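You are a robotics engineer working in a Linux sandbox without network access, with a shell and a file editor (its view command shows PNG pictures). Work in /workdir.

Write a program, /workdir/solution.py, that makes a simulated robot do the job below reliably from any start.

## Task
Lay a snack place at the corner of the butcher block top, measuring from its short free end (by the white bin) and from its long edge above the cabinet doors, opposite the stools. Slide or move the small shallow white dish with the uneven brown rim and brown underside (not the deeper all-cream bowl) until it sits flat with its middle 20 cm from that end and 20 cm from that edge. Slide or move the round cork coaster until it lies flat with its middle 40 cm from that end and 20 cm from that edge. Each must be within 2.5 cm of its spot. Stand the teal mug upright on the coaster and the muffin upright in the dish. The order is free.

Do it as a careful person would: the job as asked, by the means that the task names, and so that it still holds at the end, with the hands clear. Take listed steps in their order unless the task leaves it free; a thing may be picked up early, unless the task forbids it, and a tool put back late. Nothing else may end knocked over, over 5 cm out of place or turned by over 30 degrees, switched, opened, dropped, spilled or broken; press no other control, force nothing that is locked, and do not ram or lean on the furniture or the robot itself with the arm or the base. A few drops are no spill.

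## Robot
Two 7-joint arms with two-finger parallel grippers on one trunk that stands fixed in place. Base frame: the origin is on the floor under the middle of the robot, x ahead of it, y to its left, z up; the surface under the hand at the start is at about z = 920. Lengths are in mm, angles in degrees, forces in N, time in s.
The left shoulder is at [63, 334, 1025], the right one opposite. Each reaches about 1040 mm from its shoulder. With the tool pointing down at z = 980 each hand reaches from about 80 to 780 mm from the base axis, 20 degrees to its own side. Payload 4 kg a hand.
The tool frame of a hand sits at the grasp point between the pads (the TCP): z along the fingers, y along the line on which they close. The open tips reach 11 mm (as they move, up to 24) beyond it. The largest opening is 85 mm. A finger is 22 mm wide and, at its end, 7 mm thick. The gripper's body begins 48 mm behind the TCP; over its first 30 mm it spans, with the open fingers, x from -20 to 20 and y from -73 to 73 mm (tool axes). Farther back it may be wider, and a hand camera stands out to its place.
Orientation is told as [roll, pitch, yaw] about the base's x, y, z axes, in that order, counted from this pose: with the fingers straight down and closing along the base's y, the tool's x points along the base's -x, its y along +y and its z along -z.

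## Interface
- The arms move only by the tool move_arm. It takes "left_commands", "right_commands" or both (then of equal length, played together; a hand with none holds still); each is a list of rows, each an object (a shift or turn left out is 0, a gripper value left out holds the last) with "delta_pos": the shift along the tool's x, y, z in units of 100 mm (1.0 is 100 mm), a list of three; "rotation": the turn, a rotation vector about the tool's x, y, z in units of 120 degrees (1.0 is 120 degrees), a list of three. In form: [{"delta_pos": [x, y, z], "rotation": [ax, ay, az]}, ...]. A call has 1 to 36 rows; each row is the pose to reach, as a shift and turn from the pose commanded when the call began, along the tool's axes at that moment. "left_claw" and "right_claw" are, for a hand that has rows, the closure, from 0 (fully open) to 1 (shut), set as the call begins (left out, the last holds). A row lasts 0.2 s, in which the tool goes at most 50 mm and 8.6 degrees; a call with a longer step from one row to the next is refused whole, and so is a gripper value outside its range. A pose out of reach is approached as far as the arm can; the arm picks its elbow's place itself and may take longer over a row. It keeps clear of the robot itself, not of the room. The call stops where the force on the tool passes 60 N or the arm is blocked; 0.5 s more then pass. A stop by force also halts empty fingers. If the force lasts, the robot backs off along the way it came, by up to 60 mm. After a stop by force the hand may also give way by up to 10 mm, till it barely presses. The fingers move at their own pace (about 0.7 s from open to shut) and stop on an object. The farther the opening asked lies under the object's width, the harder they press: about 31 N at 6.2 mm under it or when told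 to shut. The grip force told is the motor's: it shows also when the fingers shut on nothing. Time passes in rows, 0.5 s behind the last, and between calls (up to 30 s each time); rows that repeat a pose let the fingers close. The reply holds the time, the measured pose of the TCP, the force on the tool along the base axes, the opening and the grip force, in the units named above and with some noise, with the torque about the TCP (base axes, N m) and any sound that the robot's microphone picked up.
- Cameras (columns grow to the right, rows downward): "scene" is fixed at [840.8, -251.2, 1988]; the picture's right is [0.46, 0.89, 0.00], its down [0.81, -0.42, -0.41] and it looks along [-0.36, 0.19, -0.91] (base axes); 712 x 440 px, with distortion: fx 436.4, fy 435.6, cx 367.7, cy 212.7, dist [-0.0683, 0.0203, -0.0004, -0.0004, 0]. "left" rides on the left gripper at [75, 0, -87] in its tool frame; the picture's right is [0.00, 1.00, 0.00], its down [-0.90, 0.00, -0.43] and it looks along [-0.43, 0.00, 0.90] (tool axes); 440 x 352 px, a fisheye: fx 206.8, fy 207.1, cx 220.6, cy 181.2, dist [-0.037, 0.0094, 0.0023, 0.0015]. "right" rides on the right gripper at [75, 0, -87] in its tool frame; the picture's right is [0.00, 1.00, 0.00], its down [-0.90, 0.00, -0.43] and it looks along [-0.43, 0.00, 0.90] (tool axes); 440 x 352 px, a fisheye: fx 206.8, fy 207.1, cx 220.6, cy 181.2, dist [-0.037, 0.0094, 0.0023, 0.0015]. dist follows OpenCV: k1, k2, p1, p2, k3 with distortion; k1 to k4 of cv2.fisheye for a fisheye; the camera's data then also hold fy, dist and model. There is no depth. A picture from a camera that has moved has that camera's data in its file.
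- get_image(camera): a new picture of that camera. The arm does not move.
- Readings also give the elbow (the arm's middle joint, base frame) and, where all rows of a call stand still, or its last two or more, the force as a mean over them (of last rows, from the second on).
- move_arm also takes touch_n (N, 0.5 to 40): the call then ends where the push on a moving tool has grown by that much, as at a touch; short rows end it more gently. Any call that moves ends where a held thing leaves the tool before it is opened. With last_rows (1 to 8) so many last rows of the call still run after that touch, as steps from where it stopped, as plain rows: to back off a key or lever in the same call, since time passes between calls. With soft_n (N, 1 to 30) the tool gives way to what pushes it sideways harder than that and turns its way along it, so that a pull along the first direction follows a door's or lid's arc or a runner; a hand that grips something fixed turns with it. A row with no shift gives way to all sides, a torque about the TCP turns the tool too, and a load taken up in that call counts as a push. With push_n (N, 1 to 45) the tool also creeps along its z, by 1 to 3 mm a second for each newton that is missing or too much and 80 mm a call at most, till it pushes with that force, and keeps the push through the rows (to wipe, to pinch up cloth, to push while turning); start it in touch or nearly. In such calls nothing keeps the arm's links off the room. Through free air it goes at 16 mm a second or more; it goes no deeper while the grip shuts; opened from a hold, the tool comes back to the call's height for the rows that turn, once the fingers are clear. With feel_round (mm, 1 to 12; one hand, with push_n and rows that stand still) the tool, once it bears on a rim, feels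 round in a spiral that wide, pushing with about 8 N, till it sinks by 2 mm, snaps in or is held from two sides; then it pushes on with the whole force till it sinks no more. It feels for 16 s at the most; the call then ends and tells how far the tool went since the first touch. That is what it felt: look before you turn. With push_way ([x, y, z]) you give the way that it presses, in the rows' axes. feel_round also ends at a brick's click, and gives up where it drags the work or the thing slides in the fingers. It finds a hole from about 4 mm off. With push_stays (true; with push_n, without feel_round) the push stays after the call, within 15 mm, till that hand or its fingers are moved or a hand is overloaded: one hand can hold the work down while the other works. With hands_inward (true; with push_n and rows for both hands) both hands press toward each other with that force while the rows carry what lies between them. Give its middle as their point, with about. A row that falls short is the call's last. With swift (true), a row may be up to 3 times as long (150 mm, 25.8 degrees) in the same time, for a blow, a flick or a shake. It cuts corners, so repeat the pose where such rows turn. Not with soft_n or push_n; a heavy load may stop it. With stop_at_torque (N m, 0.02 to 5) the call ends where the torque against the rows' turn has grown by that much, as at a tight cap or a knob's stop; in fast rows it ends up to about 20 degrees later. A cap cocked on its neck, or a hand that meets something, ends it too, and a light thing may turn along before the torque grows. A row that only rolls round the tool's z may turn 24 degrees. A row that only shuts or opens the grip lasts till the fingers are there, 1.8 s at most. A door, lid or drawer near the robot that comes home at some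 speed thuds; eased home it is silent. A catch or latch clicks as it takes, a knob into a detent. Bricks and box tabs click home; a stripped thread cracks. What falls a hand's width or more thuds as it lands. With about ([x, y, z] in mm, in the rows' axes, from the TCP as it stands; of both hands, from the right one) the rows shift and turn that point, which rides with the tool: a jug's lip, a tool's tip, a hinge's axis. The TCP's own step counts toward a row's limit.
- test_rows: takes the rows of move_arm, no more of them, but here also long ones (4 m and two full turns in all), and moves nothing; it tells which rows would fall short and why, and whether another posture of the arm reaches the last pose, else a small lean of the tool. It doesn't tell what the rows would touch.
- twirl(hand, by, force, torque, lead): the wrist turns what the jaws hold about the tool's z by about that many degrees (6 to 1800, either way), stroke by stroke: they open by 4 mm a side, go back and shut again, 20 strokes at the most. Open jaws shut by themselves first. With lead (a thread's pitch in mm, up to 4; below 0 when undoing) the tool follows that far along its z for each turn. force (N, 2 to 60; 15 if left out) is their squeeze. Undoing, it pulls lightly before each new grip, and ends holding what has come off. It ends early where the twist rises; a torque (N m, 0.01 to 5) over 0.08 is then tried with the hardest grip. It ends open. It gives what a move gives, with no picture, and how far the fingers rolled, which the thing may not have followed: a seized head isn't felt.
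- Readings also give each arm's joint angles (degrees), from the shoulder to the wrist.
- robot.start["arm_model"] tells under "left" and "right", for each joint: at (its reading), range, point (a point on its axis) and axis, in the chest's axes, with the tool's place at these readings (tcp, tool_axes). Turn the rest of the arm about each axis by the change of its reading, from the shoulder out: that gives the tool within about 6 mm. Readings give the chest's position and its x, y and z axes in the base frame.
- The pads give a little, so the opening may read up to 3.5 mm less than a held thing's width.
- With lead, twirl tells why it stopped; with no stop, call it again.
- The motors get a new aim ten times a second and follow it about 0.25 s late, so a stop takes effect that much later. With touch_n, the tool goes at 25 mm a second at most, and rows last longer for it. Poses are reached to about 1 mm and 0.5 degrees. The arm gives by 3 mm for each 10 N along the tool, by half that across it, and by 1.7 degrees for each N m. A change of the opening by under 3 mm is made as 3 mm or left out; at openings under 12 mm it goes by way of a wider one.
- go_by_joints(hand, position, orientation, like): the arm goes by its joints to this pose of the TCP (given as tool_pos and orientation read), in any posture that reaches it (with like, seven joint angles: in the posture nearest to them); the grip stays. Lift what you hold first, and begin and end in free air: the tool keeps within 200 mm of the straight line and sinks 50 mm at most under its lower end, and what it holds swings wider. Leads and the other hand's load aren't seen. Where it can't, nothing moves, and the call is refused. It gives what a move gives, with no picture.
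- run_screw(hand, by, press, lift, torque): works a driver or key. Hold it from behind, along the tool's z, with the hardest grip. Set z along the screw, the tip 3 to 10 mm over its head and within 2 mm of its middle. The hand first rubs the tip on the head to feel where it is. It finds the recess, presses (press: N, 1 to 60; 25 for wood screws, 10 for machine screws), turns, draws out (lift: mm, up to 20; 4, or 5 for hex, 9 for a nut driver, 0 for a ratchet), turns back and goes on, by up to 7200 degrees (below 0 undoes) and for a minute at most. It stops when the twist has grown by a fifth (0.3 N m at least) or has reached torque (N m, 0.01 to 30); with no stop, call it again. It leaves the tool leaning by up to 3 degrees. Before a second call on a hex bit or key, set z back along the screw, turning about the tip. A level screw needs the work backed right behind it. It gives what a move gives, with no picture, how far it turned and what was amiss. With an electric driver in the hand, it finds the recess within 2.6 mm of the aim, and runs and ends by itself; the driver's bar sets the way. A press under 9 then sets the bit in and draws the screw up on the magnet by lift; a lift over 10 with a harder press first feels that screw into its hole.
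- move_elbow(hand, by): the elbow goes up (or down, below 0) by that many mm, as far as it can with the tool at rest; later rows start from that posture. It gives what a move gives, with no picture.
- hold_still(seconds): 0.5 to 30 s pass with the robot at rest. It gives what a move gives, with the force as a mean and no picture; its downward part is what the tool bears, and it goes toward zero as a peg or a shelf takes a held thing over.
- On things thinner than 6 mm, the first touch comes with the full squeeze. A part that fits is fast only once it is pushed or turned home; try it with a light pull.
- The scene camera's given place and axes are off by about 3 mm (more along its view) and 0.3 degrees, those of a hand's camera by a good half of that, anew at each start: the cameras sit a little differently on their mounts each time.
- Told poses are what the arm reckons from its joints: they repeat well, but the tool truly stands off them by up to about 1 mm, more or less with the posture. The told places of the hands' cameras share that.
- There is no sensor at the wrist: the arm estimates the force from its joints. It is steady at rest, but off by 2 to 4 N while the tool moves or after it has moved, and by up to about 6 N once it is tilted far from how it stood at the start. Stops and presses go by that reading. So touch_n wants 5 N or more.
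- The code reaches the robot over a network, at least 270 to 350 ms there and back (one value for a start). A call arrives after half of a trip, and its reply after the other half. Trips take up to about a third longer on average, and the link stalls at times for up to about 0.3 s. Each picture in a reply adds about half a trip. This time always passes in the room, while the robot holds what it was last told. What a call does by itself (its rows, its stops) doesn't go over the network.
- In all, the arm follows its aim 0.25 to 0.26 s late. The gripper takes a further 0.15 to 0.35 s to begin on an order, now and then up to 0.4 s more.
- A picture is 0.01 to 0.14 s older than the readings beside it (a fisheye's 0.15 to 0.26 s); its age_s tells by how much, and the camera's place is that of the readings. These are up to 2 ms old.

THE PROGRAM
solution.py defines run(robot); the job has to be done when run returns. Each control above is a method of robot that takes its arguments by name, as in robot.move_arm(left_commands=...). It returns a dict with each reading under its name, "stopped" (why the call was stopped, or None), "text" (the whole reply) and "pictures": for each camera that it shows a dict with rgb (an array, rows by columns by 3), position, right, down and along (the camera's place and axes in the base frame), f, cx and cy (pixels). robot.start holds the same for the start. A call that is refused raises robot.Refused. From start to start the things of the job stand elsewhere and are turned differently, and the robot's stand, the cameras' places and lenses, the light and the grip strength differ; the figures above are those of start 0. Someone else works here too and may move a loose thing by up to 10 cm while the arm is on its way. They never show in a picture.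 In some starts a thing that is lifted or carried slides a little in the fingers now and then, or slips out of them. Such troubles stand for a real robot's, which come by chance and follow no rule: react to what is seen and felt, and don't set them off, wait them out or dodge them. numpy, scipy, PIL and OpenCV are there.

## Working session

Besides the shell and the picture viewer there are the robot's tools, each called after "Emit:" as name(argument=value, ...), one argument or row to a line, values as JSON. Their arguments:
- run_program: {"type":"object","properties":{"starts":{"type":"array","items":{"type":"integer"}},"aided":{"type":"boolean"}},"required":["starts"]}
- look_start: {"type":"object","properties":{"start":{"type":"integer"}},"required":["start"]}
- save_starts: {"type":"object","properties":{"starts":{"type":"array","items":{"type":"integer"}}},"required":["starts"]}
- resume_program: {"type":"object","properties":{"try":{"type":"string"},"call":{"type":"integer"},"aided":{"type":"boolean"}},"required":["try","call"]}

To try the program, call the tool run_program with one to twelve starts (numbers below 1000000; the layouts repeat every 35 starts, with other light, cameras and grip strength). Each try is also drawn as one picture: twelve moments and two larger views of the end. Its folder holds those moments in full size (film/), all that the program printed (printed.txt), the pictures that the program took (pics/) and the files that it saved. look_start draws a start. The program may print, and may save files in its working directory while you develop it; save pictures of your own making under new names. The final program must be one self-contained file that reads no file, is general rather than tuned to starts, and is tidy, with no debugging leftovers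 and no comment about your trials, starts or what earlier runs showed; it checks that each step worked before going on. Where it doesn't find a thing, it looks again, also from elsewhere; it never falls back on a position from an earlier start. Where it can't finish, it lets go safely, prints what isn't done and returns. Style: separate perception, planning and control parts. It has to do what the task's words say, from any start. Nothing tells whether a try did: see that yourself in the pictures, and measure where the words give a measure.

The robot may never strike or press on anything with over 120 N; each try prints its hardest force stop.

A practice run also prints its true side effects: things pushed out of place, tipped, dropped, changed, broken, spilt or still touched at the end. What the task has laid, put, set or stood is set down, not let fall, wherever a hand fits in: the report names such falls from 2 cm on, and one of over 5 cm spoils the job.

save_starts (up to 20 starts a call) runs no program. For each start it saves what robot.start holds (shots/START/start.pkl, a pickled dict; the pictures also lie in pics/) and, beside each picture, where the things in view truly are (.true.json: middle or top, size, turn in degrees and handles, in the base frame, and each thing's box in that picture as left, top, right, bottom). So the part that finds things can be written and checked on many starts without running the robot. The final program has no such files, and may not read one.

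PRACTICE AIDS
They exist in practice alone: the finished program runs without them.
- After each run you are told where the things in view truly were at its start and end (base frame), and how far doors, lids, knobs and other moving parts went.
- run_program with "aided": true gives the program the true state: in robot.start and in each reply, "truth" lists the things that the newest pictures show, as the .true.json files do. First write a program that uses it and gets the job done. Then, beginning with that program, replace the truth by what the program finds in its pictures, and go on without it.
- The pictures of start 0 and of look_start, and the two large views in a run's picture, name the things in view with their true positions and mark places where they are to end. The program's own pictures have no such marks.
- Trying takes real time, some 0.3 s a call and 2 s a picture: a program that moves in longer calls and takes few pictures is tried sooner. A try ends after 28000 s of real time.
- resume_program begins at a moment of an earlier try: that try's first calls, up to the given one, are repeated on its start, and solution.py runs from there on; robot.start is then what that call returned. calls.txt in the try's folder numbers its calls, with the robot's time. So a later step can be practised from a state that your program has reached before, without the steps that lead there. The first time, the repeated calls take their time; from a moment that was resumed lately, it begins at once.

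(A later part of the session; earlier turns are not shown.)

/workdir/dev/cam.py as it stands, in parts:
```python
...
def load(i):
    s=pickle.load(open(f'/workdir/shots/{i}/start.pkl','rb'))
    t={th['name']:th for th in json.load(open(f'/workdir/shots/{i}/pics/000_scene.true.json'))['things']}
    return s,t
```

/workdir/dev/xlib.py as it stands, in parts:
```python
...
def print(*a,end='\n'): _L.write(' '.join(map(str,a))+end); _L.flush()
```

```bash
cd /workdir && python - <<'EOF'
import pickle,numpy as np
for i in (43,0,1,5,8,20,22,38,41,47,51,58,65):
    s=pickle.load(open(f'shots/{i}/start.pkl','rb')); print(i,s['left_tool_pos'],s['left_joint angles'],s['right_tool_pos'],s['right_joint angles'])
A=np.array([[*s['left_tool_pos'],s['left_joint angles'][1],*s['right_tool_pos'],s['right_joint angles'][1]] for s in (pickle.load(open(f'shots/{i}/start.pkl','rb')) for i in range(80))])
print(A.min(0),A.max(0))
EOF
```

```text
43 [404.2, 219.1, 1170.5] [135.7, -22.5, 89.0, 78.2, 23.0, 101.2, 137.9] [352.8, -127.7, 1191.4] [34.0, 6.4, -0.4, 72.9, -0.1, 100.7, 145.7]
0 [353.3, 127.1, 1158.0] [35.8, 5.8, 1.5, 79.8, -0.2, 94.3, 145.9] [346.0, -147.4, 1186.9] [32.2, 4.0, -0.1, 76.5, 0.0, 99.5, 147.7]
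1 [372.6, 53.7, 1169.0] [40.8, 14.6, -0.8, 66.9, 0.2, 98.4, 138.4] [307.0, -218.3, 1238.0] [98.8, -11.8, 57.0, 76.0, 10.5, 110.0, 141.1]
5 [345.7, 531.7, 1155.2] [-32.7, 4.9, 3.1, 81.4, -0.3, 93.8, -144.2] [326.4, -187.5, 1201.0] [40.6, -1.1, 12.5, 79.2, 0.2, 101.9, 151.8]
8 [397.7, 231.5, 1179.2] [-26.1, 10.0, -52.3, 75.0, 8.0, 98.7, 155.6] [452.1, -86.4, 1122.9] [22.4, 21.3, -14.9, 66.8, 5.3, 92.5, 143.8]
20 [360.9, 106.5, 1207.3] [37.5, 9.6, 1.5, 66.2, -0.3, 104.2, 143.8] [379.9, -259.1, 1198.6] [4.4, 3.0, -8.5, 75.5, 0.5, 101.6, 167.2]
22 [437.8, 141.6, 1122.7] [6.8, 17.0, -28.1, 74.3, 7.9, 90.6, 146.2] [357.5, -116.0, 1191.4] [33.7, 8.0, -2.1, 71.2, 0.3, 100.9, 144.3]
38 [356.0, 121.6, 1163.8] [24.1, 7.2, -12.9, 77.3, 1.6, 95.6, 143.2] [399.6, -227.5, 1145.9] [-35.8, 14.3, -68.4, 80.8, 13.3, 93.7, 149.0]
41 [406.1, 214.1, 1122.3] [-37.0, 27.6, -88.5, 83.4, 27.6, 95.1, 131.5] [444.8, -116.1, 1122.7] [11.7, 19.4, -26.2, 70.8, 8.4, 91.6, 143.7]
47 [361.0, 105.6, 1201.6] [28.0, 9.9, -11.3, 67.1, 2.1, 103.2, 141.4] [410.8, -207.7, 1160.8] [-22.4, 13.9, -55.6, 75.6, 11.7, 96.2, 148.9]
51 [345.2, 150.0, 1207.3] [31.6, 4.2, -0.5, 72.5, 0.0, 103.2, 147.9] [431.6, -159.7, 1123.0] [-3.5, 16.6, -39.3, 76.6, 10.4, 90.3, 145.3]
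58 [416.7, 194.2, 1122.8] [-19.1, 15.2, -53.2, 81.0, 12.1, 89.7, 146.8] [326.2, -187.1, 1216.6] [33.4, -0.4, 5.5, 75.6, 0.0, 104.8, 152.1]
65 [349.1, 139.3, 1179.3] [23.7, 5.2, -10.8, 76.7, 1.0, 98.2, 145.7] [330.5, -180.4, 1211.6] [31.9, 0.4, 3.2, 75.7, 0.0, 103.9, 151.3]
[ 290.6   42.7 1122.1  -25.3  307.  -375.4 1122.3  -32.4] [ 539.3  591.7 1228.    35.9  452.1  -86.4 1238.    24.7]
```

```bash
cd /workdir && ls && ls dev src runs && cat src/a_head.py src/b_perc.py
```

```text
__pycache__
dev
pics
runs
shots
solution.py
src
start0
dev:
a7.py
build.sh
cam.py
col.py
e1.py
e2.py
e3.py
e4.py
e5.py
e6.py
e7.py
e7a.py
keep_clean_v1.py
m0.png
m1.png
m1.py
m2.png
m3.png
m4.png
m5.png
m6.png
mviews.pkl
o0.png
o1.png
o1.py
p1.py
rec.py
s.png
sheet.py
sol.py
summ.py
t1.py
t10.py
t11.py
t12.py
t13.py
t14.py
t2.py
t3.py
t4.py
t5.py
t6.py
t7.py
t8.py
t9.py
wrap.py
xlib.py

runs:
003_start0
004_start0
005_start0
005_start1
005_start2
005_start3
005_start4
005_start5
005_start6
005_start7
005_start8
005_start9
006_start0
006_start1
006_start2
006_start4
006_start5
006_start7
006_start8
006_start9
009_start11
009_start14
009_start16
009_start18
009_start21
009_start23
009_start28
009_start32
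010_start0
010_start1
010_start11
010_start2
010_start3
010_start5
011_start0
011_start1
011_start5
011_start8
012_start1
013_start1
013_start10
013_start12
013_start14
013_start20
013_start24
013_start26
013_start27
013_start30
013_start34
013_start8
013_start9
014_start0
014_start1
014_start20
014_start22
014_start38
014_start41
014_start43
014_start47
014_start5
014_start51
014_start58
014_start65
015_start20
016_start20
017_start20
018_start20
019_start43

src:
a_head.py
b_perc.py
c_plan.py
d_ctrl.py
e_job.py
"""Lay a snack place at the corner of a butcher block top.

The dish and the coaster are slid to their spots, the muffin is stood in the dish and
the mug on the coaster.  The file has four parts: perception (pictures to places),
planning (grips and routes), control (arm moves) and the job that ties them together.
Lengths are in mm, angles in degrees, forces in N, places in the robot's base frame.
"""
import itertools
from dataclasses import dataclass, replace

import cv2
import numpy as np
from scipy import ndimage
from scipy.spatial.transform import Rotation

TOP_Z = 920.0
SPOTS = {"dish": (200.0, 200.0), "coaster": (400.0, 200.0)}  # from the end, from the edge
BASE_OF = {"muffin": "dish", "mug": "coaster"}


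@dataclass(frozen=True)
class Shape:
    """A round thing, the circle by which it is seen, and the level at which it bears a load."""
    radius: float
    height: float
    ring_radius: float
    ring_height: float
    seat: float = 0.0


SHAPES = {
    "dish": Shape(70.0, 42.0, 67.5, 41.0, seat=7.0),
    "muffin": Shape(39.0, 75.0, 36.5, 48.0),
    "coaster": Shape(48.0, 7.0, 48.0, 7.0, seat=7.0),
    "mug": Shape(39.0, 95.0, 37.0, 94.0),
}
HANDLE_REACH = 78.0


class Setback(Exception):
    """A step didn't work; the job looks afresh and goes on from what it finds."""


def unit(angle):
    """Level unit vector(s) at an angle from the base's x."""
    angle = np.radians(angle)
    return np.stack([np.cos(angle), np.sin(angle)], -1)


def bearing(vector):
    vector = np.asarray(vector)
    return np.degrees(np.arctan2(vector[..., 1], vector[..., 0]))


def wrapped(angle):
    return (angle + 180.0) % 360.0 - 180.0


def distance(a, b):
    return np.linalg.norm(np.asarray(a) - np.asarray(b), axis=-1)


def ramp(value, low, high):
    """0 at low, 1 at high, and level beyond them."""
    return np.clip((value - low) / (high - low), 0, 1)


def at_height(xy, height):
    """Points that lie `height` above the top."""
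    xy = np.asarray(xy, float)
    z = np.broadcast_to(TOP_Z + np.asarray(height, float), xy.shape[:-1])
    return np.concatenate([xy, z[..., None]], -1)


# ======================================================================================
# Perception
# ======================================================================================

class Grid:
    """A level raster; its rows run along the base's x and its columns along y."""

    def __init__(self, low, high, step):
        self.low, self.step = np.asarray(low, float), step
        axes = [np.arange(a, b + step / 2, step) for a, b in zip(low, high)]
        self.xy = np.stack(np.meshgrid(*axes, indexing="ij"), -1)
        self.shape = self.xy.shape[:2]

    @classmethod
    def around(cls, centre, reach, step):
        return cls(np.asarray(centre) - reach, np.asarray(centre) + reach, step)

    def cell(self, xy):
        index = np.rint((np.asarray(xy) - self.low) / self.step).astype(int)
        index = np.clip(index, 0, np.array(self.shape) - 1)
        return index[..., 0], index[..., 1]


def chroma(rgb):
    """Log ratios red/green and blue/green, and log brightness."""
    logs = np.log(rgb + 4.0)
    return np.stack([logs[..., 0] - logs[..., 1], logs[..., 2] - logs[..., 1], logs[..., 1]], -1)


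class Colours:
    """What a view shows at a 2-D array of points, classed relative to the wood's colour."""

    def __init__(self, rgb, seen, wood):
        self.rgb = rgb
        self.red, self.blue, self.light = np.moveaxis(chroma(rgb) - wood, -1, 0)
        self.teal = seen & (self.red < -0.45) & (self.blue - self.red > 0.95) & (rgb[..., 1] > 35)
        self.teal &= rgb[..., 1] > 1.06 * rgb[..., 0]
        self.grey = seen & (self.blue > 0.27) & ~self.teal
        self.white = self.grey & (self.light > 0.0)
        self.yellow = seen & (self.red + self.blue < -0.22) & (self.red < -0.11) & ~self.teal
        self.wood = seen & (self.blue < 0.24) & (self.red > -0.33) & ~self.yellow
        self.seen = seen


class View:
    """A picture with its camera; for a hand's camera, also the opening of the fingers."""

    def __init__(self, picture, opening=None):
        self.opening = opening
        self.rgb = np.asarray(picture["rgb"], np.float32)
        self.position = np.asarray(picture["position"], float)
        self.axes = np.array([picture[k] for k in ("right", "down", "along")], float)
        self.focal = np.array([picture["f"], picture.get("fy", picture["f"])], float)
        self.centre = np.array([picture["cx"], picture["cy"]], float)
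        self.dist = np.asarray(picture.get("dist", np.zeros(5)), float)
        self.fisheye = picture.get("model") == "fisheye"
        tones = chroma(self.rgb[::2, ::2]).reshape(-1, 3)
        warm = (tones[:, 0] > 0.12) & (tones[:, 1] < -0.33)
        self.wood = np.median(tones[warm] if warm.any() else tones, axis=0)

    def project(self, points):
        """Pixels of points, and whether each lies in the usable field."""
        x, y, z = np.moveaxis((points - self.position) @ self.axes.T, -1, 0)
        off_axis = np.arctan2(np.hypot(x, y), z)
        clear = True if self.opening is None else ~self.behind_fingers(x, y, z)
        if self.fisheye:
            bent = off_axis * np.polyval([*self.dist[3::-1], 1.0], off_axis ** 2)
            plane = np.stack([x, y], -1) * (bent / np.maximum(np.hypot(x, y), 1e-9))[..., None]
        else:
            k1, k2, p1, p2, k3 = self.dist
            x, y = x / np.maximum(z, 1.0), y / np.maximum(z, 1.0)
            r2 = x * x + y * y
            gain = np.polyval([k3, k2, k1, 1.0], r2)
            plane = np.stack([x * gain + 2 * p1 * x * y + p2 * (r2 + 2 * x * x),
                              y * gain + 2 * p2 * x * y + p1 * (r2 + 2 * y * y)], -1)
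        pixels = self.centre + self.focal * plane
        size = np.array(self.rgb.shape[1::-1])
        inside = ((pixels > 1) & (pixels < size - 2)).all(-1) & (off_axis < np.radians(60))
        if self.fisheye:
            inside &= distance(pixels, self.centre) < 0.48 * size[0]
        return pixels.astype(np.float32), inside & clear

    def behind_fingers(self, x, y, z):
        """Whether rays, given in the camera's axes, cross the gripper's plane where it is solid."""
        length = 75.0 / np.maximum(0.9 * y + 0.43 * z, 1e-6)
        aside, ahead = np.abs(x) * length, (0.9 * z - 0.43 * y) * length - 87.0
        half = self.opening / 2
        finger = (aside > 0.92 * half - 1) & (aside < 1.17 * half + 16 + 0.9 * np.maximum(8 - ahead, 0))
        return (finger & (ahead < 48 - 0.3 * half)) | (ahead < -40)

    def colours(self, xy, height):
        pixels, seen = self.project(at_height(xy, height))
        rgb = cv2.remap(self.rgb, pixels, None, cv2.INTER_CUBIC, borderMode=cv2.BORDER_REPLICATE)
        return Colours(np.clip(rgb, 0, 255), seen, self.wood)

    def grain(self, xy, height):
        """The size of a pixel at a place, in mm."""
        return float(distance(at_height(xy, height), self.position)) / self.focal[0]


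def annulus(inner, outer, step):
    """A soft-edged ring kernel that sums to one, and the angle of each of its cells."""
    half = int(np.ceil(outer / step)) + 1
    x, y = np.mgrid[-half:half + 1, -half:half + 1] * step
    r = np.hypot(x, y)
    kernel = np.clip((outer - r) / step + 0.5, 0, 1) * np.clip((r - inner) / step + 0.5, 0, 1)
    return (kernel / kernel.sum()).astype(np.float32), np.arctan2(y, x).astype(np.float32)


def spread(field, kernel):
    return cv2.filter2D(field.astype(np.float32), -1, kernel, borderType=cv2.BORDER_CONSTANT)


def smooth(image, sigma):
    return cv2.GaussianBlur(image.astype(np.float32), (0, 0), sigma)


class Plan:
    """A view redrawn from straight above, true to scale at one height."""

    def __init__(self, view, grid, height, hidden=None):
        self.grid, self.colours = grid, view.colours(grid.xy, height)
        self.grain = view.grain(grid.xy.mean((0, 1)), height)
        seen = self.colours.seen if hidden is None else self.colours.seen & ~hidden
        self.seen = ndimage.binary_erosion(seen, iterations=2)
        image = smooth(np.sqrt(self.colours.rgb), max(0.7, 0.4 * self.grain / grid.step))
        gx, gy = np.gradient(image, axis=(0, 1))
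        floor = (0.12 * grid.step / self.grain) ** 2
        weight = self.seen / ((gx * gx + gy * gy).sum(-1) + floor)
        self.edge_cos = (gx * gx - gy * gy).sum(-1) * weight
        self.edge_sin = (2 * gx * gy).sum(-1) * weight

    def share(self, field, inner, outer):
        """Mean of a field over the visible part of a ring about each cell."""
        kernel, _ = annulus(inner, outer, self.grid.step)
        return spread(field * self.seen, kernel) / np.maximum(spread(self.seen, kernel), 0.3)

    def scatter(self, field, radius):
        """Standard deviation of a field within a radius of each cell."""
        field = smooth(field, 2.4 / self.grid.step)
        variance = self.share(field * field, 0, radius) - self.share(field, 0, radius) ** 2
        return np.sqrt(np.maximum(variance, 0))

    def roundness(self, radius, width):
        """How well the edges follow a circle about each cell: 0 by chance, 1 at best."""
        kernel, angle = annulus(radius - width / 2, radius + width / 2, self.grid.step)
        votes = (spread(self.edge_cos, kernel * np.cos(2 * angle))
                 + spread(self.edge_sin, kernel * np.sin(2 * angle)))
        return votes / np.maximum(spread(self.seen, kernel), 0.55)

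    def specks(self):
        """Small dark spots on a warm ground, such as the chips of a muffin."""
        sigma = 2.6 / self.grid.step
        light = smooth(self.colours.light, sigma)
        gx, gy = np.gradient(light)
        (gxx, gxy), gyy = np.gradient(gx), np.gradient(gy, axis=1)
        weakest = ((gxx + gyy) / 2 - np.hypot((gxx - gyy) / 2, gxy)) * sigma ** 2
        warm = smooth(self.colours.blue, 3 * sigma) < 0.12
        return np.clip((weakest - 0.012) / 0.02, 0, 1) * warm


def dish_likeness(plan, radius, line):
    """White inside, ending at the brown rim; the deeper bowl is white to beyond that."""
    white = plan.colours.white
    return (plan.roundness(radius, line + 3) * ramp(plan.share(white, 50, 62), 0.3, 0.7)
            * ramp(plan.share(white, radius + 1, radius + 5), 0.9, 0.25))


def coaster_likeness(plan, radius, line):
    """A disc of one even, wood-like colour."""
    tones = plan.colours
    return (plan.roundness(radius, line) * ramp(plan.share(tones.wood, 0, radius - 5), 0.5, 0.8)
            * ramp(plan.share(plan.specks(), 0, 32), 0.03, 0.01)
            * ramp(plan.scatter(tones.red, radius - 8), 0.08, 0.04)
            * ramp(plan.share(tones.light, 0, radius - 8), -0.6, -0.3))


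def mug_likeness(plan, radius, line):
    """A teal ring round a grey hollow."""
    tones = plan.colours
    return (plan.roundness(radius, line + 3)
            * ramp(plan.share(tones.teal, radius - 2, radius + 2), 0.03, 0.3)
            * ramp(plan.share(tones.teal, 0, radius - 8), 0.4, 0.1)
            * ramp(plan.share(tones.wood, 0, radius - 8), 0.9, 0.5))


def muffin_likeness(plan, radius, line):
    """A roundish golden patch with dark chips."""
    tones = plan.colours
    return (ramp(plan.share(plan.specks(), 0, 32), 0.0, 0.06)
            * (0.2 + plan.roundness(radius, line + 5))
            * ramp(plan.share(tones.blue, 0, radius - 10), 0.08, -0.06)
            * ramp(plan.share(tones.light, 0, radius - 10), -0.45, -0.15))


IN_VIEW = {False: (0.6, 0.95), True: (0.35, 0.6)}
LIKENESS = {"dish": dish_likeness, "coaster": coaster_likeness,
            "mug": mug_likeness, "muffin": muffin_likeness}


def candidates(name, view, grid, allowed, floor=0.0, hidden=None):
    """Places where the named thing may be, as (score, xy), the best first."""
    shape = SHAPES[name]
    plan = Plan(view, grid, floor + shape.ring_height, hidden)
    score = LIKENESS[name](plan, shape.ring_radius, max(2.0, 1.3 * plan.grain))
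    score *= ramp(spread(plan.colours.seen, annulus(0, shape.radius, grid.step)[0]), *IN_VIEW[view.fisheye])
    peaks = (score == ndimage.maximum_filter(score, int(60 / grid.step))) & (score > 0.05) & allowed
    return sorted(zip(score[peaks], grid.xy[peaks]), key=lambda found: -found[0])


def in_line_with(view, points, height, xy, radius, top):
    """Which points at a height the view sees in line with an upright cylinder at xy."""
    eye = view.position
    covered = np.zeros(points.shape[:-1], bool)
    for level in np.linspace(0.0, top, 9):
        scale = (eye[2] - TOP_Z - level) / (eye[2] - TOP_Z - height)
        covered |= distance(eye[:2] + (points - eye[:2]) * scale, xy) < radius
    return covered


def handle_bearing(view, xy, floor):
    """The way in which the handle of a mug at xy points, or None if it doesn't show."""
    mug, angles = SHAPES["mug"], np.arange(0.0, 360.0, 4.0)
    points = xy + np.arange(mug.radius + 7, HANDLE_REACH, 2.0)[None, :, None] * unit(angles)[:, None, :]
    votes = np.zeros(len(angles))
    for height in floor + np.array([0.75, 0.87]) * mug.height:
        body = in_line_with(view, points, height, xy, mug.radius + 3, floor + mug.height)
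        votes += (view.colours(points, height).teal & ~body).mean(1) / 2
    votes = ndimage.gaussian_filter1d(votes, 1.5, mode="wrap")
    return float(angles[votes.argmax()]) if votes.max() > 0.2 else None


def muffin_outline(view, xy, floor):
    """The edge of a muffin's cap: the closed path round xy along the strongest contrast."""
    rays, radii = unit(np.arange(0.0, 360.0, 5.0)), np.arange(27.0, 48.0, 0.5)
    tones = view.colours(xy + radii[None, :, None] * rays[:, None, :], floor + SHAPES["muffin"].ring_height)
    slope = ndimage.gaussian_filter(np.sqrt(tones.rgb), (0.5, 1.2, 0), order=(0, 1, 0), mode="nearest")
    gain = np.sqrt(np.linalg.norm(slope, axis=-1))
    gain -= 0.004 * (radii - SHAPES["muffin"].ring_radius) ** 2
    bend = 0.06 * (radii[:, None] - radii[None, :]) ** 2
    total, links = np.zeros(len(radii)), []
    for row in np.tile(gain, (3, 1)):
        options = total[None, :] - bend
        links.append(options.argmax(1))
        total = options.max(1) + row
    path = [int(total.argmax())]
    for link in links[:0:-1]:
        path.append(link[path[-1]])
    return xy + radii[path[::-1][len(rays):2 * len(rays)], None] * rays


@dataclass(frozen=True)
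class Thing:
    """Where a thing stands; a mug also has its handle's bearing, a muffin its outline."""
    xy: np.ndarray
    floor: float = 0.0
    handle: float = None
    outline: np.ndarray = None


def floor_under(name, xy, things):
    """The height of what the named thing would stand on at xy."""
    base = BASE_OF.get(name)
    if base in things and distance(xy, things[base].xy) < 48:
        return SHAPES[base].seat
    return 0.0


def sight(name, view, near, reach, things):
    """The named thing as a hand's view shows it within reach of a place, or None."""
    grid = Grid.around(near, reach + 90, 1.0 if reach < 150 else 2.0)
    hidden = None
    if name == "coaster" and "mug" in things:
        mug = SHAPES["mug"]
        hidden = in_line_with(view, grid.xy, SHAPES[name].height, things["mug"].xy,
                              mug.radius + 3, things["mug"].floor + mug.height)
    found = candidates(name, view, grid, distance(grid.xy, near) < reach,
                       floor_under(name, near, things), hidden)
    if not found or found[0][0] < 0.43:
        return None
    xy = found[0][1]
    floor = floor_under(name, xy, things)
    if name == "mug":
        return Thing(xy, floor, handle=handle_bearing(view, xy, floor))
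    if name == "muffin":
        outline = muffin_outline(view, xy, floor)
        return Thing(outline_middle(outline), floor, outline=outline)
    return Thing(xy)


def outline_middle(outline):
    """The point that lies most nearly midway between the sides, whichever way is across."""
    across = unit(np.arange(0.0, 180.0, 10.0))
    extents = outline @ across.T
    return np.linalg.lstsq(across, (extents.max(0) + extents.min(0)) / 2, rcond=None)[0]


def shift_in_hand(before, after, point):
    """How far a held, speckled thing with its top at `point` has moved between two hand views."""
    def texture(view):
        light = np.log(view.rgb.mean(-1) + 4.0)
        return np.clip(128 + 250 * (smooth(light, 1.0) - smooth(light, 8.0)), 0, 255).astype(np.uint8)

    middle, depth = before.project(point)[0], distance(point, before.position)
    grain = depth / before.focal[0]
    mask = cv2.circle(np.zeros(before.rgb.shape[:2], np.uint8), (int(middle[0]), int(middle[1])),
                      int(22 / grain), 255, -1)
    first, second = texture(before), texture(after)
    marks = cv2.goodFeaturesToTrack(first, 20, 0.02, 8, mask=mask)
    if marks is None or len(marks) < 4:
        return np.inf
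    moved = cv2.calcOpticalFlowPyrLK(first, second, marks, None, winSize=(21, 21), maxLevel=1)[0]
    fit, agree = cv2.estimateAffinePartial2D(marks - middle, moved - middle, ransacReprojThreshold=2.0)
    if fit is None or agree.mean() < 0.5:
        return np.inf
    sunk = depth * (1 / np.hypot(*fit[:, 0]) - 1)
    return float(np.hypot(sunk, grain * np.hypot(*fit[:, 2])))


@dataclass(frozen=True)
class Top:
    """The butcher block: its corner, and the bearing of its short end."""
    corner: np.ndarray
    turn: float

    def place(self, from_end, from_edge):
        return self.corner + from_edge * unit(self.turn) + from_end * unit(self.turn - 90)

    def inset(self, xy):
        """How far points lie inside the nearer of the two sides."""
        offset = np.asarray(xy) - self.corner
        return np.minimum(offset @ unit(self.turn), offset @ unit(self.turn - 90))


def side_line(tones, axis, band, count):
    """Of the first lines across an axis, the one that best parts grey from the wood after it.

    Returns its index and the number of cells along which it does so.
    """
    wood, grey, blue = (np.moveaxis(field, axis, 0).cumsum(0) / band
                        for field in (tones.wood, tones.grey, tones.blue))
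    line = np.arange(band, count)
    sharp = ramp(2 * blue[line] - blue[line - band] - blue[line + band], 0.05, 0.3)
    support = ((grey[line] - grey[line - band]) * (wood[line + band] - wood[line]) * sharp).sum(1)
    return line[support.argmax()], support.max()


def fit_top(view, near, reach, step):
    """The top whose corner lies within reach of `near`, and how long its weaker side shows."""
    along = np.arange(-reach, reach + 350.0, step)
    first, second = (axis[..., None] for axis in np.meshgrid(along, along, indexing="ij"))
    band, count = int(max(12.0 / step, 3)), int(2 * reach / step)
    fits = []
    for turn in np.arange(-12.0, 12.1, 0.5):
        points = near + first * unit(turn) + second * unit(turn - 90)
        tones = view.colours(points, 0.0)
        (row, edge), (column, end) = (side_line(tones, axis, band, count) for axis in (0, 1))
        corner = points[row:row + 2, column:column + 2].mean((0, 1))
        fits.append((edge + end, Top(corner, float(turn)), min(edge, end) * step))
    return max(fits, key=lambda fit: fit[0])[1:]


def clutter_in(view, grid, top, things):
    """Cells of the top that hold something other than the things; glare has no sharp edge."""
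    tones = view.colours(grid.xy, 0.0)
    sharp = ndimage.morphological_gradient(tones.blue, size=3) > 0.25
    taken = tones.yellow | tones.teal | (tones.grey & ndimage.binary_dilation(sharp, iterations=2))
    taken &= top.inset(grid.xy) > 25
    for name, thing in things.items():
        radius = HANDLE_REACH if name == "mug" else SHAPES[name].radius
        taken &= ~in_line_with(view, grid.xy, 0.0, thing.xy, radius + 12, thing.floor + SHAPES[name].height)
    patches, _ = ndimage.label(ndimage.binary_opening(taken, np.ones((2, 2))))
    return (patches > 0) & (np.bincount(patches.ravel())[patches] * grid.step ** 2 > 400)
```

```bash
cd /workdir && cat src/c_plan.py src/d_ctrl.py
```

```text
# ======================================================================================
# Planning
# ======================================================================================
# A pose is an array [x, y, z, lean x, lean y, yaw]: the TCP, the way in which the fingers
# lean from straight down (its length in degrees), and the turn about the fingers.

SHOULDERS = {"left": np.array([63.0, 334.0, 1025.0]), "right": np.array([63.0, -334.0, 1025.0])}
WRIST_TO_TCP = 309.5
WRIST_REACH = 714.0
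INNER_REACH = 195.0
TRAVEL_HEIGHT = 160.0
CLUTTER_HEIGHT = 60.0
FINGERS_DOWN = np.diag([-1.0, 1.0, -1.0])
CARRY_LIFT = {"dish": 0.0, "coaster": 0.0, "muffin": 12.0, "mug": 18.0}
RIM_LIFT = {"dish": 0.0, "coaster": 0.0, "muffin": 50.0, "mug": 18.0}


def tool_axes(poses):
    """The tool's axes, as columns, for one pose or many."""
    flat = np.radians(np.reshape(poses, (-1, 6)))
    zero = np.zeros(len(flat))
    lean = Rotation.from_rotvec(np.stack([flat[:, 4], -flat[:, 3], zero], -1))
    yaw = Rotation.from_rotvec(np.stack([zero, zero, flat[:, 5]], -1))
    return ((lean * yaw).as_matrix() @ FINGERS_DOWN).reshape(*np.shape(poses)[:-1], 3, 3)


def within_reach(hand, poses):
    offset = poses[..., :3] - SHOULDERS[hand]
    wrist = offset - WRIST_TO_TCP * tool_axes(poses)[..., 2]
    return (np.linalg.norm(wrist, axis=-1) < WRIST_REACH) & (distance(offset[..., :2], 0) > INNER_REACH)


@dataclass(frozen=True)
class Grip:
    """How a hand stands to a thing.  It turns with the arm, so it holds at any place."""
    hand: str
    height: float
    lean: float = 0.0
    skew: float = 0.0   # of the lean, from straight away from the shoulder
    roll: float = 180.0  # at 180 the fingers close across the lean, with the camera ahead
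    ahead: float = 0.0  # of the TCP from the thing's middle, along the lean
    aside: float = 0.0  # and to the left of that
    opening: float = 85.0

    def heading(self, xy):
        return bearing(xy - SHOULDERS[self.hand][:2]) + self.skew

    def pose(self, xy, lift=0.0, back=0.0):
        """The pose with the thing at xy and lifted, drawn back along the fingers."""
        heading, lean = self.heading(xy), np.radians(self.lean)
        place = xy + (self.ahead - back * np.sin(lean)) * unit(heading) + self.aside * unit(heading + 90)
        return np.concatenate([at_height(place, self.height + lift + back * np.cos(lean)),
                               self.lean * unit(heading), (heading + self.roll)[..., None]], -1)

    def hover(self, xy, floor=0.0):
        """The pose drawn back to the height at which the hand travels."""
        return self.pose(xy, floor, (TRAVEL_HEIGHT - self.height - floor) / np.cos(np.radians(self.lean)))

    def parts(self):
        """The hand as discs across its axis: x, y, z in the tool's frame, and radius."""
        half = self.opening / 2
        finger = np.array([[0, half + 4, 15, 12], [0, half + 10, -20, 15],
                           [0, half + 10, -48, 22], [0, 48, -70, 24]])
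        body = [[0, 0, -48, 25], [0, 0, -85, 45], [0, 0, -150, 50], [75, 0, -80, 28]]
        return np.vstack([finger, finger * [1, -1, 1, 1], body])


def grips_for(name, thing):
    """The ways to take a thing, each with a cost for how awkward it is."""
    for hand in SHOULDERS:
        if name == "dish":
            for lean, skew, roll in itertools.product((22, 30), (0, -25, 25, -50, 50), (90, 270)):
                yield Grip(hand, 40, lean, skew, roll, ahead=-62, opening=38), lean - 22 + abs(skew) / 40
        elif name == "coaster":
            for lean, skew in itertools.product((0, 10, 20, 30), (0, -45, 45, -90, 90)):
                yield Grip(hand, 30, lean, skew, opening=34), lean / 8 + abs(skew) / 60
        elif name == "muffin":
            for lean, skew in itertools.product(range(12, 61, 6), (0, -20, 20, -40, 40)):
                ahead, down = 8 * unit(90 - lean)
                yield (Grip(hand, SHAPES[name].ring_height - down, lean, skew, ahead=ahead),
                       (lean / 20) ** 2 + abs(skew) / 40)
        else:
            for lean, skew, side in itertools.product((0, 8, 16, 22), range(-90, 91, 30), (-1, 1)):
                grip = Grip(hand, 78, lean, skew, aside=35 * side, opening=34)
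                pinch = grip.heading(thing.xy) + 90 * side
                if thing.handle is not None and abs(wrapped(pinch - thing.handle)) > 55:
                    yield grip, (lean / 10) ** 2 + abs(skew) / 60


def look_pose(xy, height, back=220.0):
    """A hand, and its pose, for a look from above at something of a height at xy."""
    hand = min(SHOULDERS, key=lambda side: distance(xy, SHOULDERS[side][:2]))
    shoulder = SHOULDERS[hand][:2]
    way, span = unit(bearing(xy - shoulder)), max(distance(xy, shoulder), INNER_REACH + 25)
    for short, lean in itertools.product((0, 100, 200, 400), (14, 8, 2, 20, 26, 32, 38, 44, 50)):
        pose = Grip(hand, height, lean).pose(shoulder + (span - short) * way, back=back)
        if within_reach(hand, pose):
            return hand, pose
    raise Setback("a place to be looked at is out of reach")


def park_pose(hand):
    """Beside the trunk, where the arm hides nothing from the scene camera."""
    place = SHOULDERS[hand][:2] + 440 * unit(66 * np.sign(SHOULDERS[hand][1]))
    return Grip(hand, 270).pose(place)


def discs_of(name, thing):
    """A thing as upright cylinders: middle, radius, height of the top."""
    shape = SHAPES[name]
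    top = thing.floor + shape.height
    if name != "mug":
        return [(thing.xy, shape.radius, top)]
    if thing.handle is None:
        return [(thing.xy, HANDLE_REACH, top)]
    return [(thing.xy, shape.radius, top), (thing.xy + (HANDLE_REACH - 18) * unit(thing.handle), 18, top)]


class Room:
    """The free space on the top: what the clutter and the given things leave."""

    def __init__(self, top, grid, clutter, things):
        self.top, self.grid = top, grid
        self.to_clutter = np.full(grid.shape, 1e3)
        if clutter.any():
            self.to_clutter = ndimage.distance_transform_edt(~clutter) * grid.step
        self.discs = [disc for name, thing in things.items() for disc in discs_of(name, thing)]

    def gap(self, xy, radius, bottom):
        """The gap to the nearest obstacle of a cylinder whose foot is at the height `bottom`."""
        spans = [(self.to_clutter[self.grid.cell(xy)], CLUTTER_HEIGHT)]
        spans += [(distance(xy, middle) - size, top) for middle, size, top in self.discs]
        return np.min([np.where(bottom > top, np.hypot(np.maximum(span - radius, 0), 2 * (bottom - top)),
                                span - radius) for span, top in spans], axis=0)

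    def crowding(self, name, thing, grip, xy):
        """A cost for how tight it is for the thing and the hand that holds it, at places xy."""
        lift = CARRY_LIFT[name]
        gaps = [self.top.inset(xy) - SHAPES[name].radius]
        turn = grip.heading(xy) - grip.heading(thing.xy)
        for middle, radius, _ in discs_of(name, thing):
            arm = distance(middle, thing.xy) * unit(bearing(middle - thing.xy) + turn)
            gaps.append(self.gap(xy + arm, radius, lift))
        poses = grip.pose(xy, thing.floor)
        axes = tool_axes(poses)
        for *centre, radius in grip.parts():
            point = poses[..., :3] + axes @ centre
            bottom = point[..., 2] - TOP_Z - radius * np.sin(np.radians(grip.lean))
            gaps.append(self.gap(point[..., :2], radius, bottom))
        gaps = np.array(gaps)
        return (4 * ramp(gaps, 45, 0) ** 2 + 60 * ramp(gaps, 6, -24)).sum(0)


def find_route(name, thing, grip, goal, room):
    """The best smooth curve on which to take a thing to its goal, and its cost."""
    grid = Grid(np.minimum(thing.xy, goal) - 260, np.maximum(thing.xy, goal) + 260, 8.0)
    toll = 1 + room.crowding(name, thing, grip, grid.xy)
    toll += 1e3 * ~within_reach(grip.hand, grip.pose(grid.xy, CARRY_LIFT[name]))
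    ways = unit(bearing(goal - thing.xy) + np.arange(0.0, 360.0, 15.0))
    lengths = np.array([distance(goal, thing.xy) / 3, 60.0, 170.0, 330.0])
    pulls = (lengths[:, None, None] * ways).reshape(-1, 2)
    t = np.linspace(0.0, 1.0, 48)[:, None]
    curves = ((1 - t) ** 3 * thing.xy + 3 * (1 - t) ** 2 * t * (thing.xy + pulls[:, None, None])
              + 3 * (1 - t) * t ** 2 * (goal - pulls[None, :, None]) + t ** 3 * goal).reshape(-1, len(t), 2)
    costs = (distance(curves[:, 1:], curves[:, :-1]) * toll[grid.cell(curves[:, 1:])]).sum(1)
    return curves[costs.argmin()], costs.min()


def choose_grip(name, thing, goal, room, failed):
    """The grip that best takes a thing to its goal; those like a failed one cost more."""
    ends, ranked = np.array([thing.xy, goal]), []
    for grip, cost in grips_for(name, thing):
        poses = np.array([grip.hover(ends), grip.pose(ends), grip.pose(ends, RIM_LIFT[name])])
        if within_reach(grip.hand, poses).all():
            cost += room.crowding(name, thing, grip, ends).sum()
            cost += sum(3 * ramp(abs(wrapped(grip.heading(thing.xy) - way)), 40, 0) for way in failed)
            ranked.append((cost, grip))
    if not ranked:
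        return None
    ranked = sorted(ranked, key=lambda entry: entry[0])[:6]
    return min(ranked, key=lambda entry: entry[0] + find_route(name, thing, entry[1], goal, room)[1] / 100)[1]


def free_place(name, near, room):
    """A place close to `near` where the named thing is out of the way of both spots."""
    places = Grid.around(near, 300.0, 10.0).xy.reshape(-1, 2)
    radius = HANDLE_REACH if name == "mug" else SHAPES[name].radius
    gaps = [room.gap(places, radius, 0.0), room.top.inset(places) - radius]
    gaps += [distance(places, room.top.place(*spot)) - SHAPES[base].radius - radius
             for base, spot in SPOTS.items()]
    return places[(distance(places, near) + 2e3 * ramp(np.min(gaps, axis=0), 70, -30)).argmin()]


def unmet_goals(top, things):
    """The things that aren't yet where they belong, in the order in which they are seen to."""
    unmet = []
    for load, base in BASE_OF.items():
        loaded = load in things and things[load].floor > 0
        if base not in things or distance(things[base].xy, top.place(*SPOTS[base])) > (17 if loaded else 10):
            unmet.append(base)
        slack = {"muffin": 22, "mug": 13}[load]
        if not (loaded and base in things and distance(things[load].xy, things[base].xy) < slack):
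            unmet.append(load)
    return unmet


def in_the_way(base, spot, things):
    """A thing that rests on the base or stands on its spot, if there is one."""
    for name, thing in things.items():
        on_it = BASE_OF.get(name) == base and thing.floor > 0
        on_spot = any(distance(middle, spot) < radius + SHAPES[base].radius + 5
                      for middle, radius, _ in discs_of(name, thing))
        if name != base and (on_it or on_spot):
            return name
    return None


# ======================================================================================
# Control
# ======================================================================================

FULL_OPENING = 85.0
MAX_ROWS = 36


def paced(poses, step):
    """Rows along a chain of poses that start and end gently and stay within `step` mm."""
    changes = np.diff(poses, axis=0)
    turns = distance(changes[:, 3:5], 0) + np.abs(changes[:, 5])
    efforts = np.maximum(distance(changes[:, :3], 0) / step, turns / 7.5) + 1e-6
    along = np.concatenate([[0.0], efforts.cumsum()])
    t = np.linspace(0.0, 1.0, int(np.ceil(1.4 * along[-1])) + 1)[1:]
    marks = (t - 0.06 * np.sin(2 * np.pi * t)) * along[-1]
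    return np.stack([np.interp(marks, along, column) for column in poses.T], -1)


def swing(hand, start, end):
    """Poses from start to end round the shoulder, never nearer to it than the ends are."""
    shoulder = SHOULDERS[hand][:2]
    t = np.linspace(0.0, 1.0, 30)
    ends = np.array([start, end])
    azimuths = bearing(ends[:, :2] - shoulder)
    leans = (ends[:, 3] + 1j * ends[:, 4]) * np.exp(-1j * np.radians(azimuths))
    azimuth, span, z, lean, yaw = (a + (b - a) * t for a, b in (
        azimuths, distance(ends[:, :2], shoulder), ends[:, 2], leans, ends[:, 5]))
    lean = lean * np.exp(1j * np.radians(azimuth))
    return np.column_stack([shoulder + span[:, None] * unit(azimuth), z, lean.real, lean.imag, yaw])


class Arms:
    """Moves the hands by poses in the base frame; only one is ever out over the top."""

    def __init__(self, robot):
        self.robot, self.reading = robot, robot.start
        self.aims = {hand: self.measured(hand) for hand in SHOULDERS}

    def measured(self, hand):
        position = np.asarray(self.reading[f"{hand}_tool_pos"], float)
        turn = Rotation.from_euler("xyz", self.reading[f"{hand}_orientation"], degrees=True)
        fingers = turn.apply([0.0, 0.0, -1.0])
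        lean = np.degrees(np.arccos(np.clip(-fingers[2], -1, 1))) * unit(bearing(fingers))
        upright = Rotation.from_rotvec([-lean[1], lean[0], 0.0], degrees=True) * turn
        azimuth = bearing(position - SHOULDERS[hand])
        yaw = azimuth + (bearing(upright.apply([1.0, 0.0, 0.0])) - azimuth) % 360
        return np.array([*position, *lean, yaw])

    def pose(self, hand):
        """Where the hand is, turned as it was last told unless it plainly is otherwise."""
        pose = self.measured(hand)
        if np.abs(pose[3:] - self.aims[hand][3:]).max() < 1.2:
            pose[3:] = self.aims[hand][3:]
        return pose

    def width(self, hand):
        return self.reading[f"{hand}_width"]

    def squeeze(self, hand):
        return self.reading[f"{hand}_finger_force"]

    def view(self, camera):
        picture = self.robot.get_image(camera=camera)["pictures"][camera]
        return View(picture, self.width(camera) if camera in SHOULDERS else None)

    def play(self, hand, poses, opening=None, **options):
        """Run through poses, one a row; returns why it stopped early, or None."""
        if opening is not None:
            options[f"{hand}_claw"] = float(np.clip(1 - opening / FULL_OPENING, 0, 1))
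        for batch in np.array_split(poses, -(-len(poses) // MAX_ROWS)):
            start = self.pose(hand)
            axes = tool_axes(start)
            shifts = (batch[:, :3] - start[:3]) @ axes / 100
            turns = Rotation.from_matrix(axes.T @ tool_axes(batch)).as_rotvec(degrees=True) / 120
            rows = [{"delta_pos": shift.tolist(), "rotation": turn.tolist()}
                    for shift, turn in zip(shifts, turns)]
            try:
                self.reading = self.robot.move_arm(**{f"{hand}_commands": rows}, **options)
            except self.robot.Refused as refusal:
                raise Setback(f"a move was refused: {refusal}") from refusal
            self.aims[hand] = batch[-1]
            if self.reading["stopped"]:
                self.aims[hand] = batch[distance(batch[:, :3], self.measured(hand)[:3]).argmin()]
                return self.reading["stopped"]
        return None

    def follow(self, hand, poses, step, **options):
        """Go through a pose or a chain of them; returns why it stopped early, or None."""
        return self.play(hand, paced(np.vstack([self.pose(hand), poses]), step), **options)

    def go(self, hand, poses, step, **options):
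        """As follow, but the hand has to get there."""
        stopped = self.follow(hand, poses, step, **options)
        if stopped or distance(self.measured(hand)[:3], np.reshape(poses, (-1, 6))[-1, :3]) > 10:
            raise Setback(f"the {hand} hand didn't get where it was sent: {stopped or 'it fell short'}")

    def stay(self, hand, rows=1, **options):
        """Keep the pose while the fingers move or a push builds up."""
        return self.play(hand, np.tile(self.pose(hand), (rows, 1)), **options)

    def withdraw(self, hand):
        """Draw the hand back along its fingers to the height at which it travels."""
        pose = self.pose(hand)
        fingers, rise = tool_axes(pose)[:, 2], TOP_Z + TRAVEL_HEIGHT - pose[2]
        if rise > 10:
            pose[:3] += fingers * rise / min(fingers[2], -0.4)
            self.go(hand, pose, 25)

    def fly(self, hand, pose, opening=FULL_OPENING):
        self.withdraw(hand)
        self.go(hand, swing(hand, self.pose(hand), pose), 46, opening=opening)

    def park(self, hands=tuple(SHOULDERS)):
        for hand in hands:
            if distance(self.measured(hand)[:3], park_pose(hand)[:3]) > 10:
                self.fly(hand, park_pose(hand))

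    def travel(self, hand, pose, opening=FULL_OPENING):
        """Bring one hand, above everything on the top, to a pose; the other is parked first."""
        self.park([other for other in SHOULDERS if other != hand])
        self.fly(hand, pose, opening)
```

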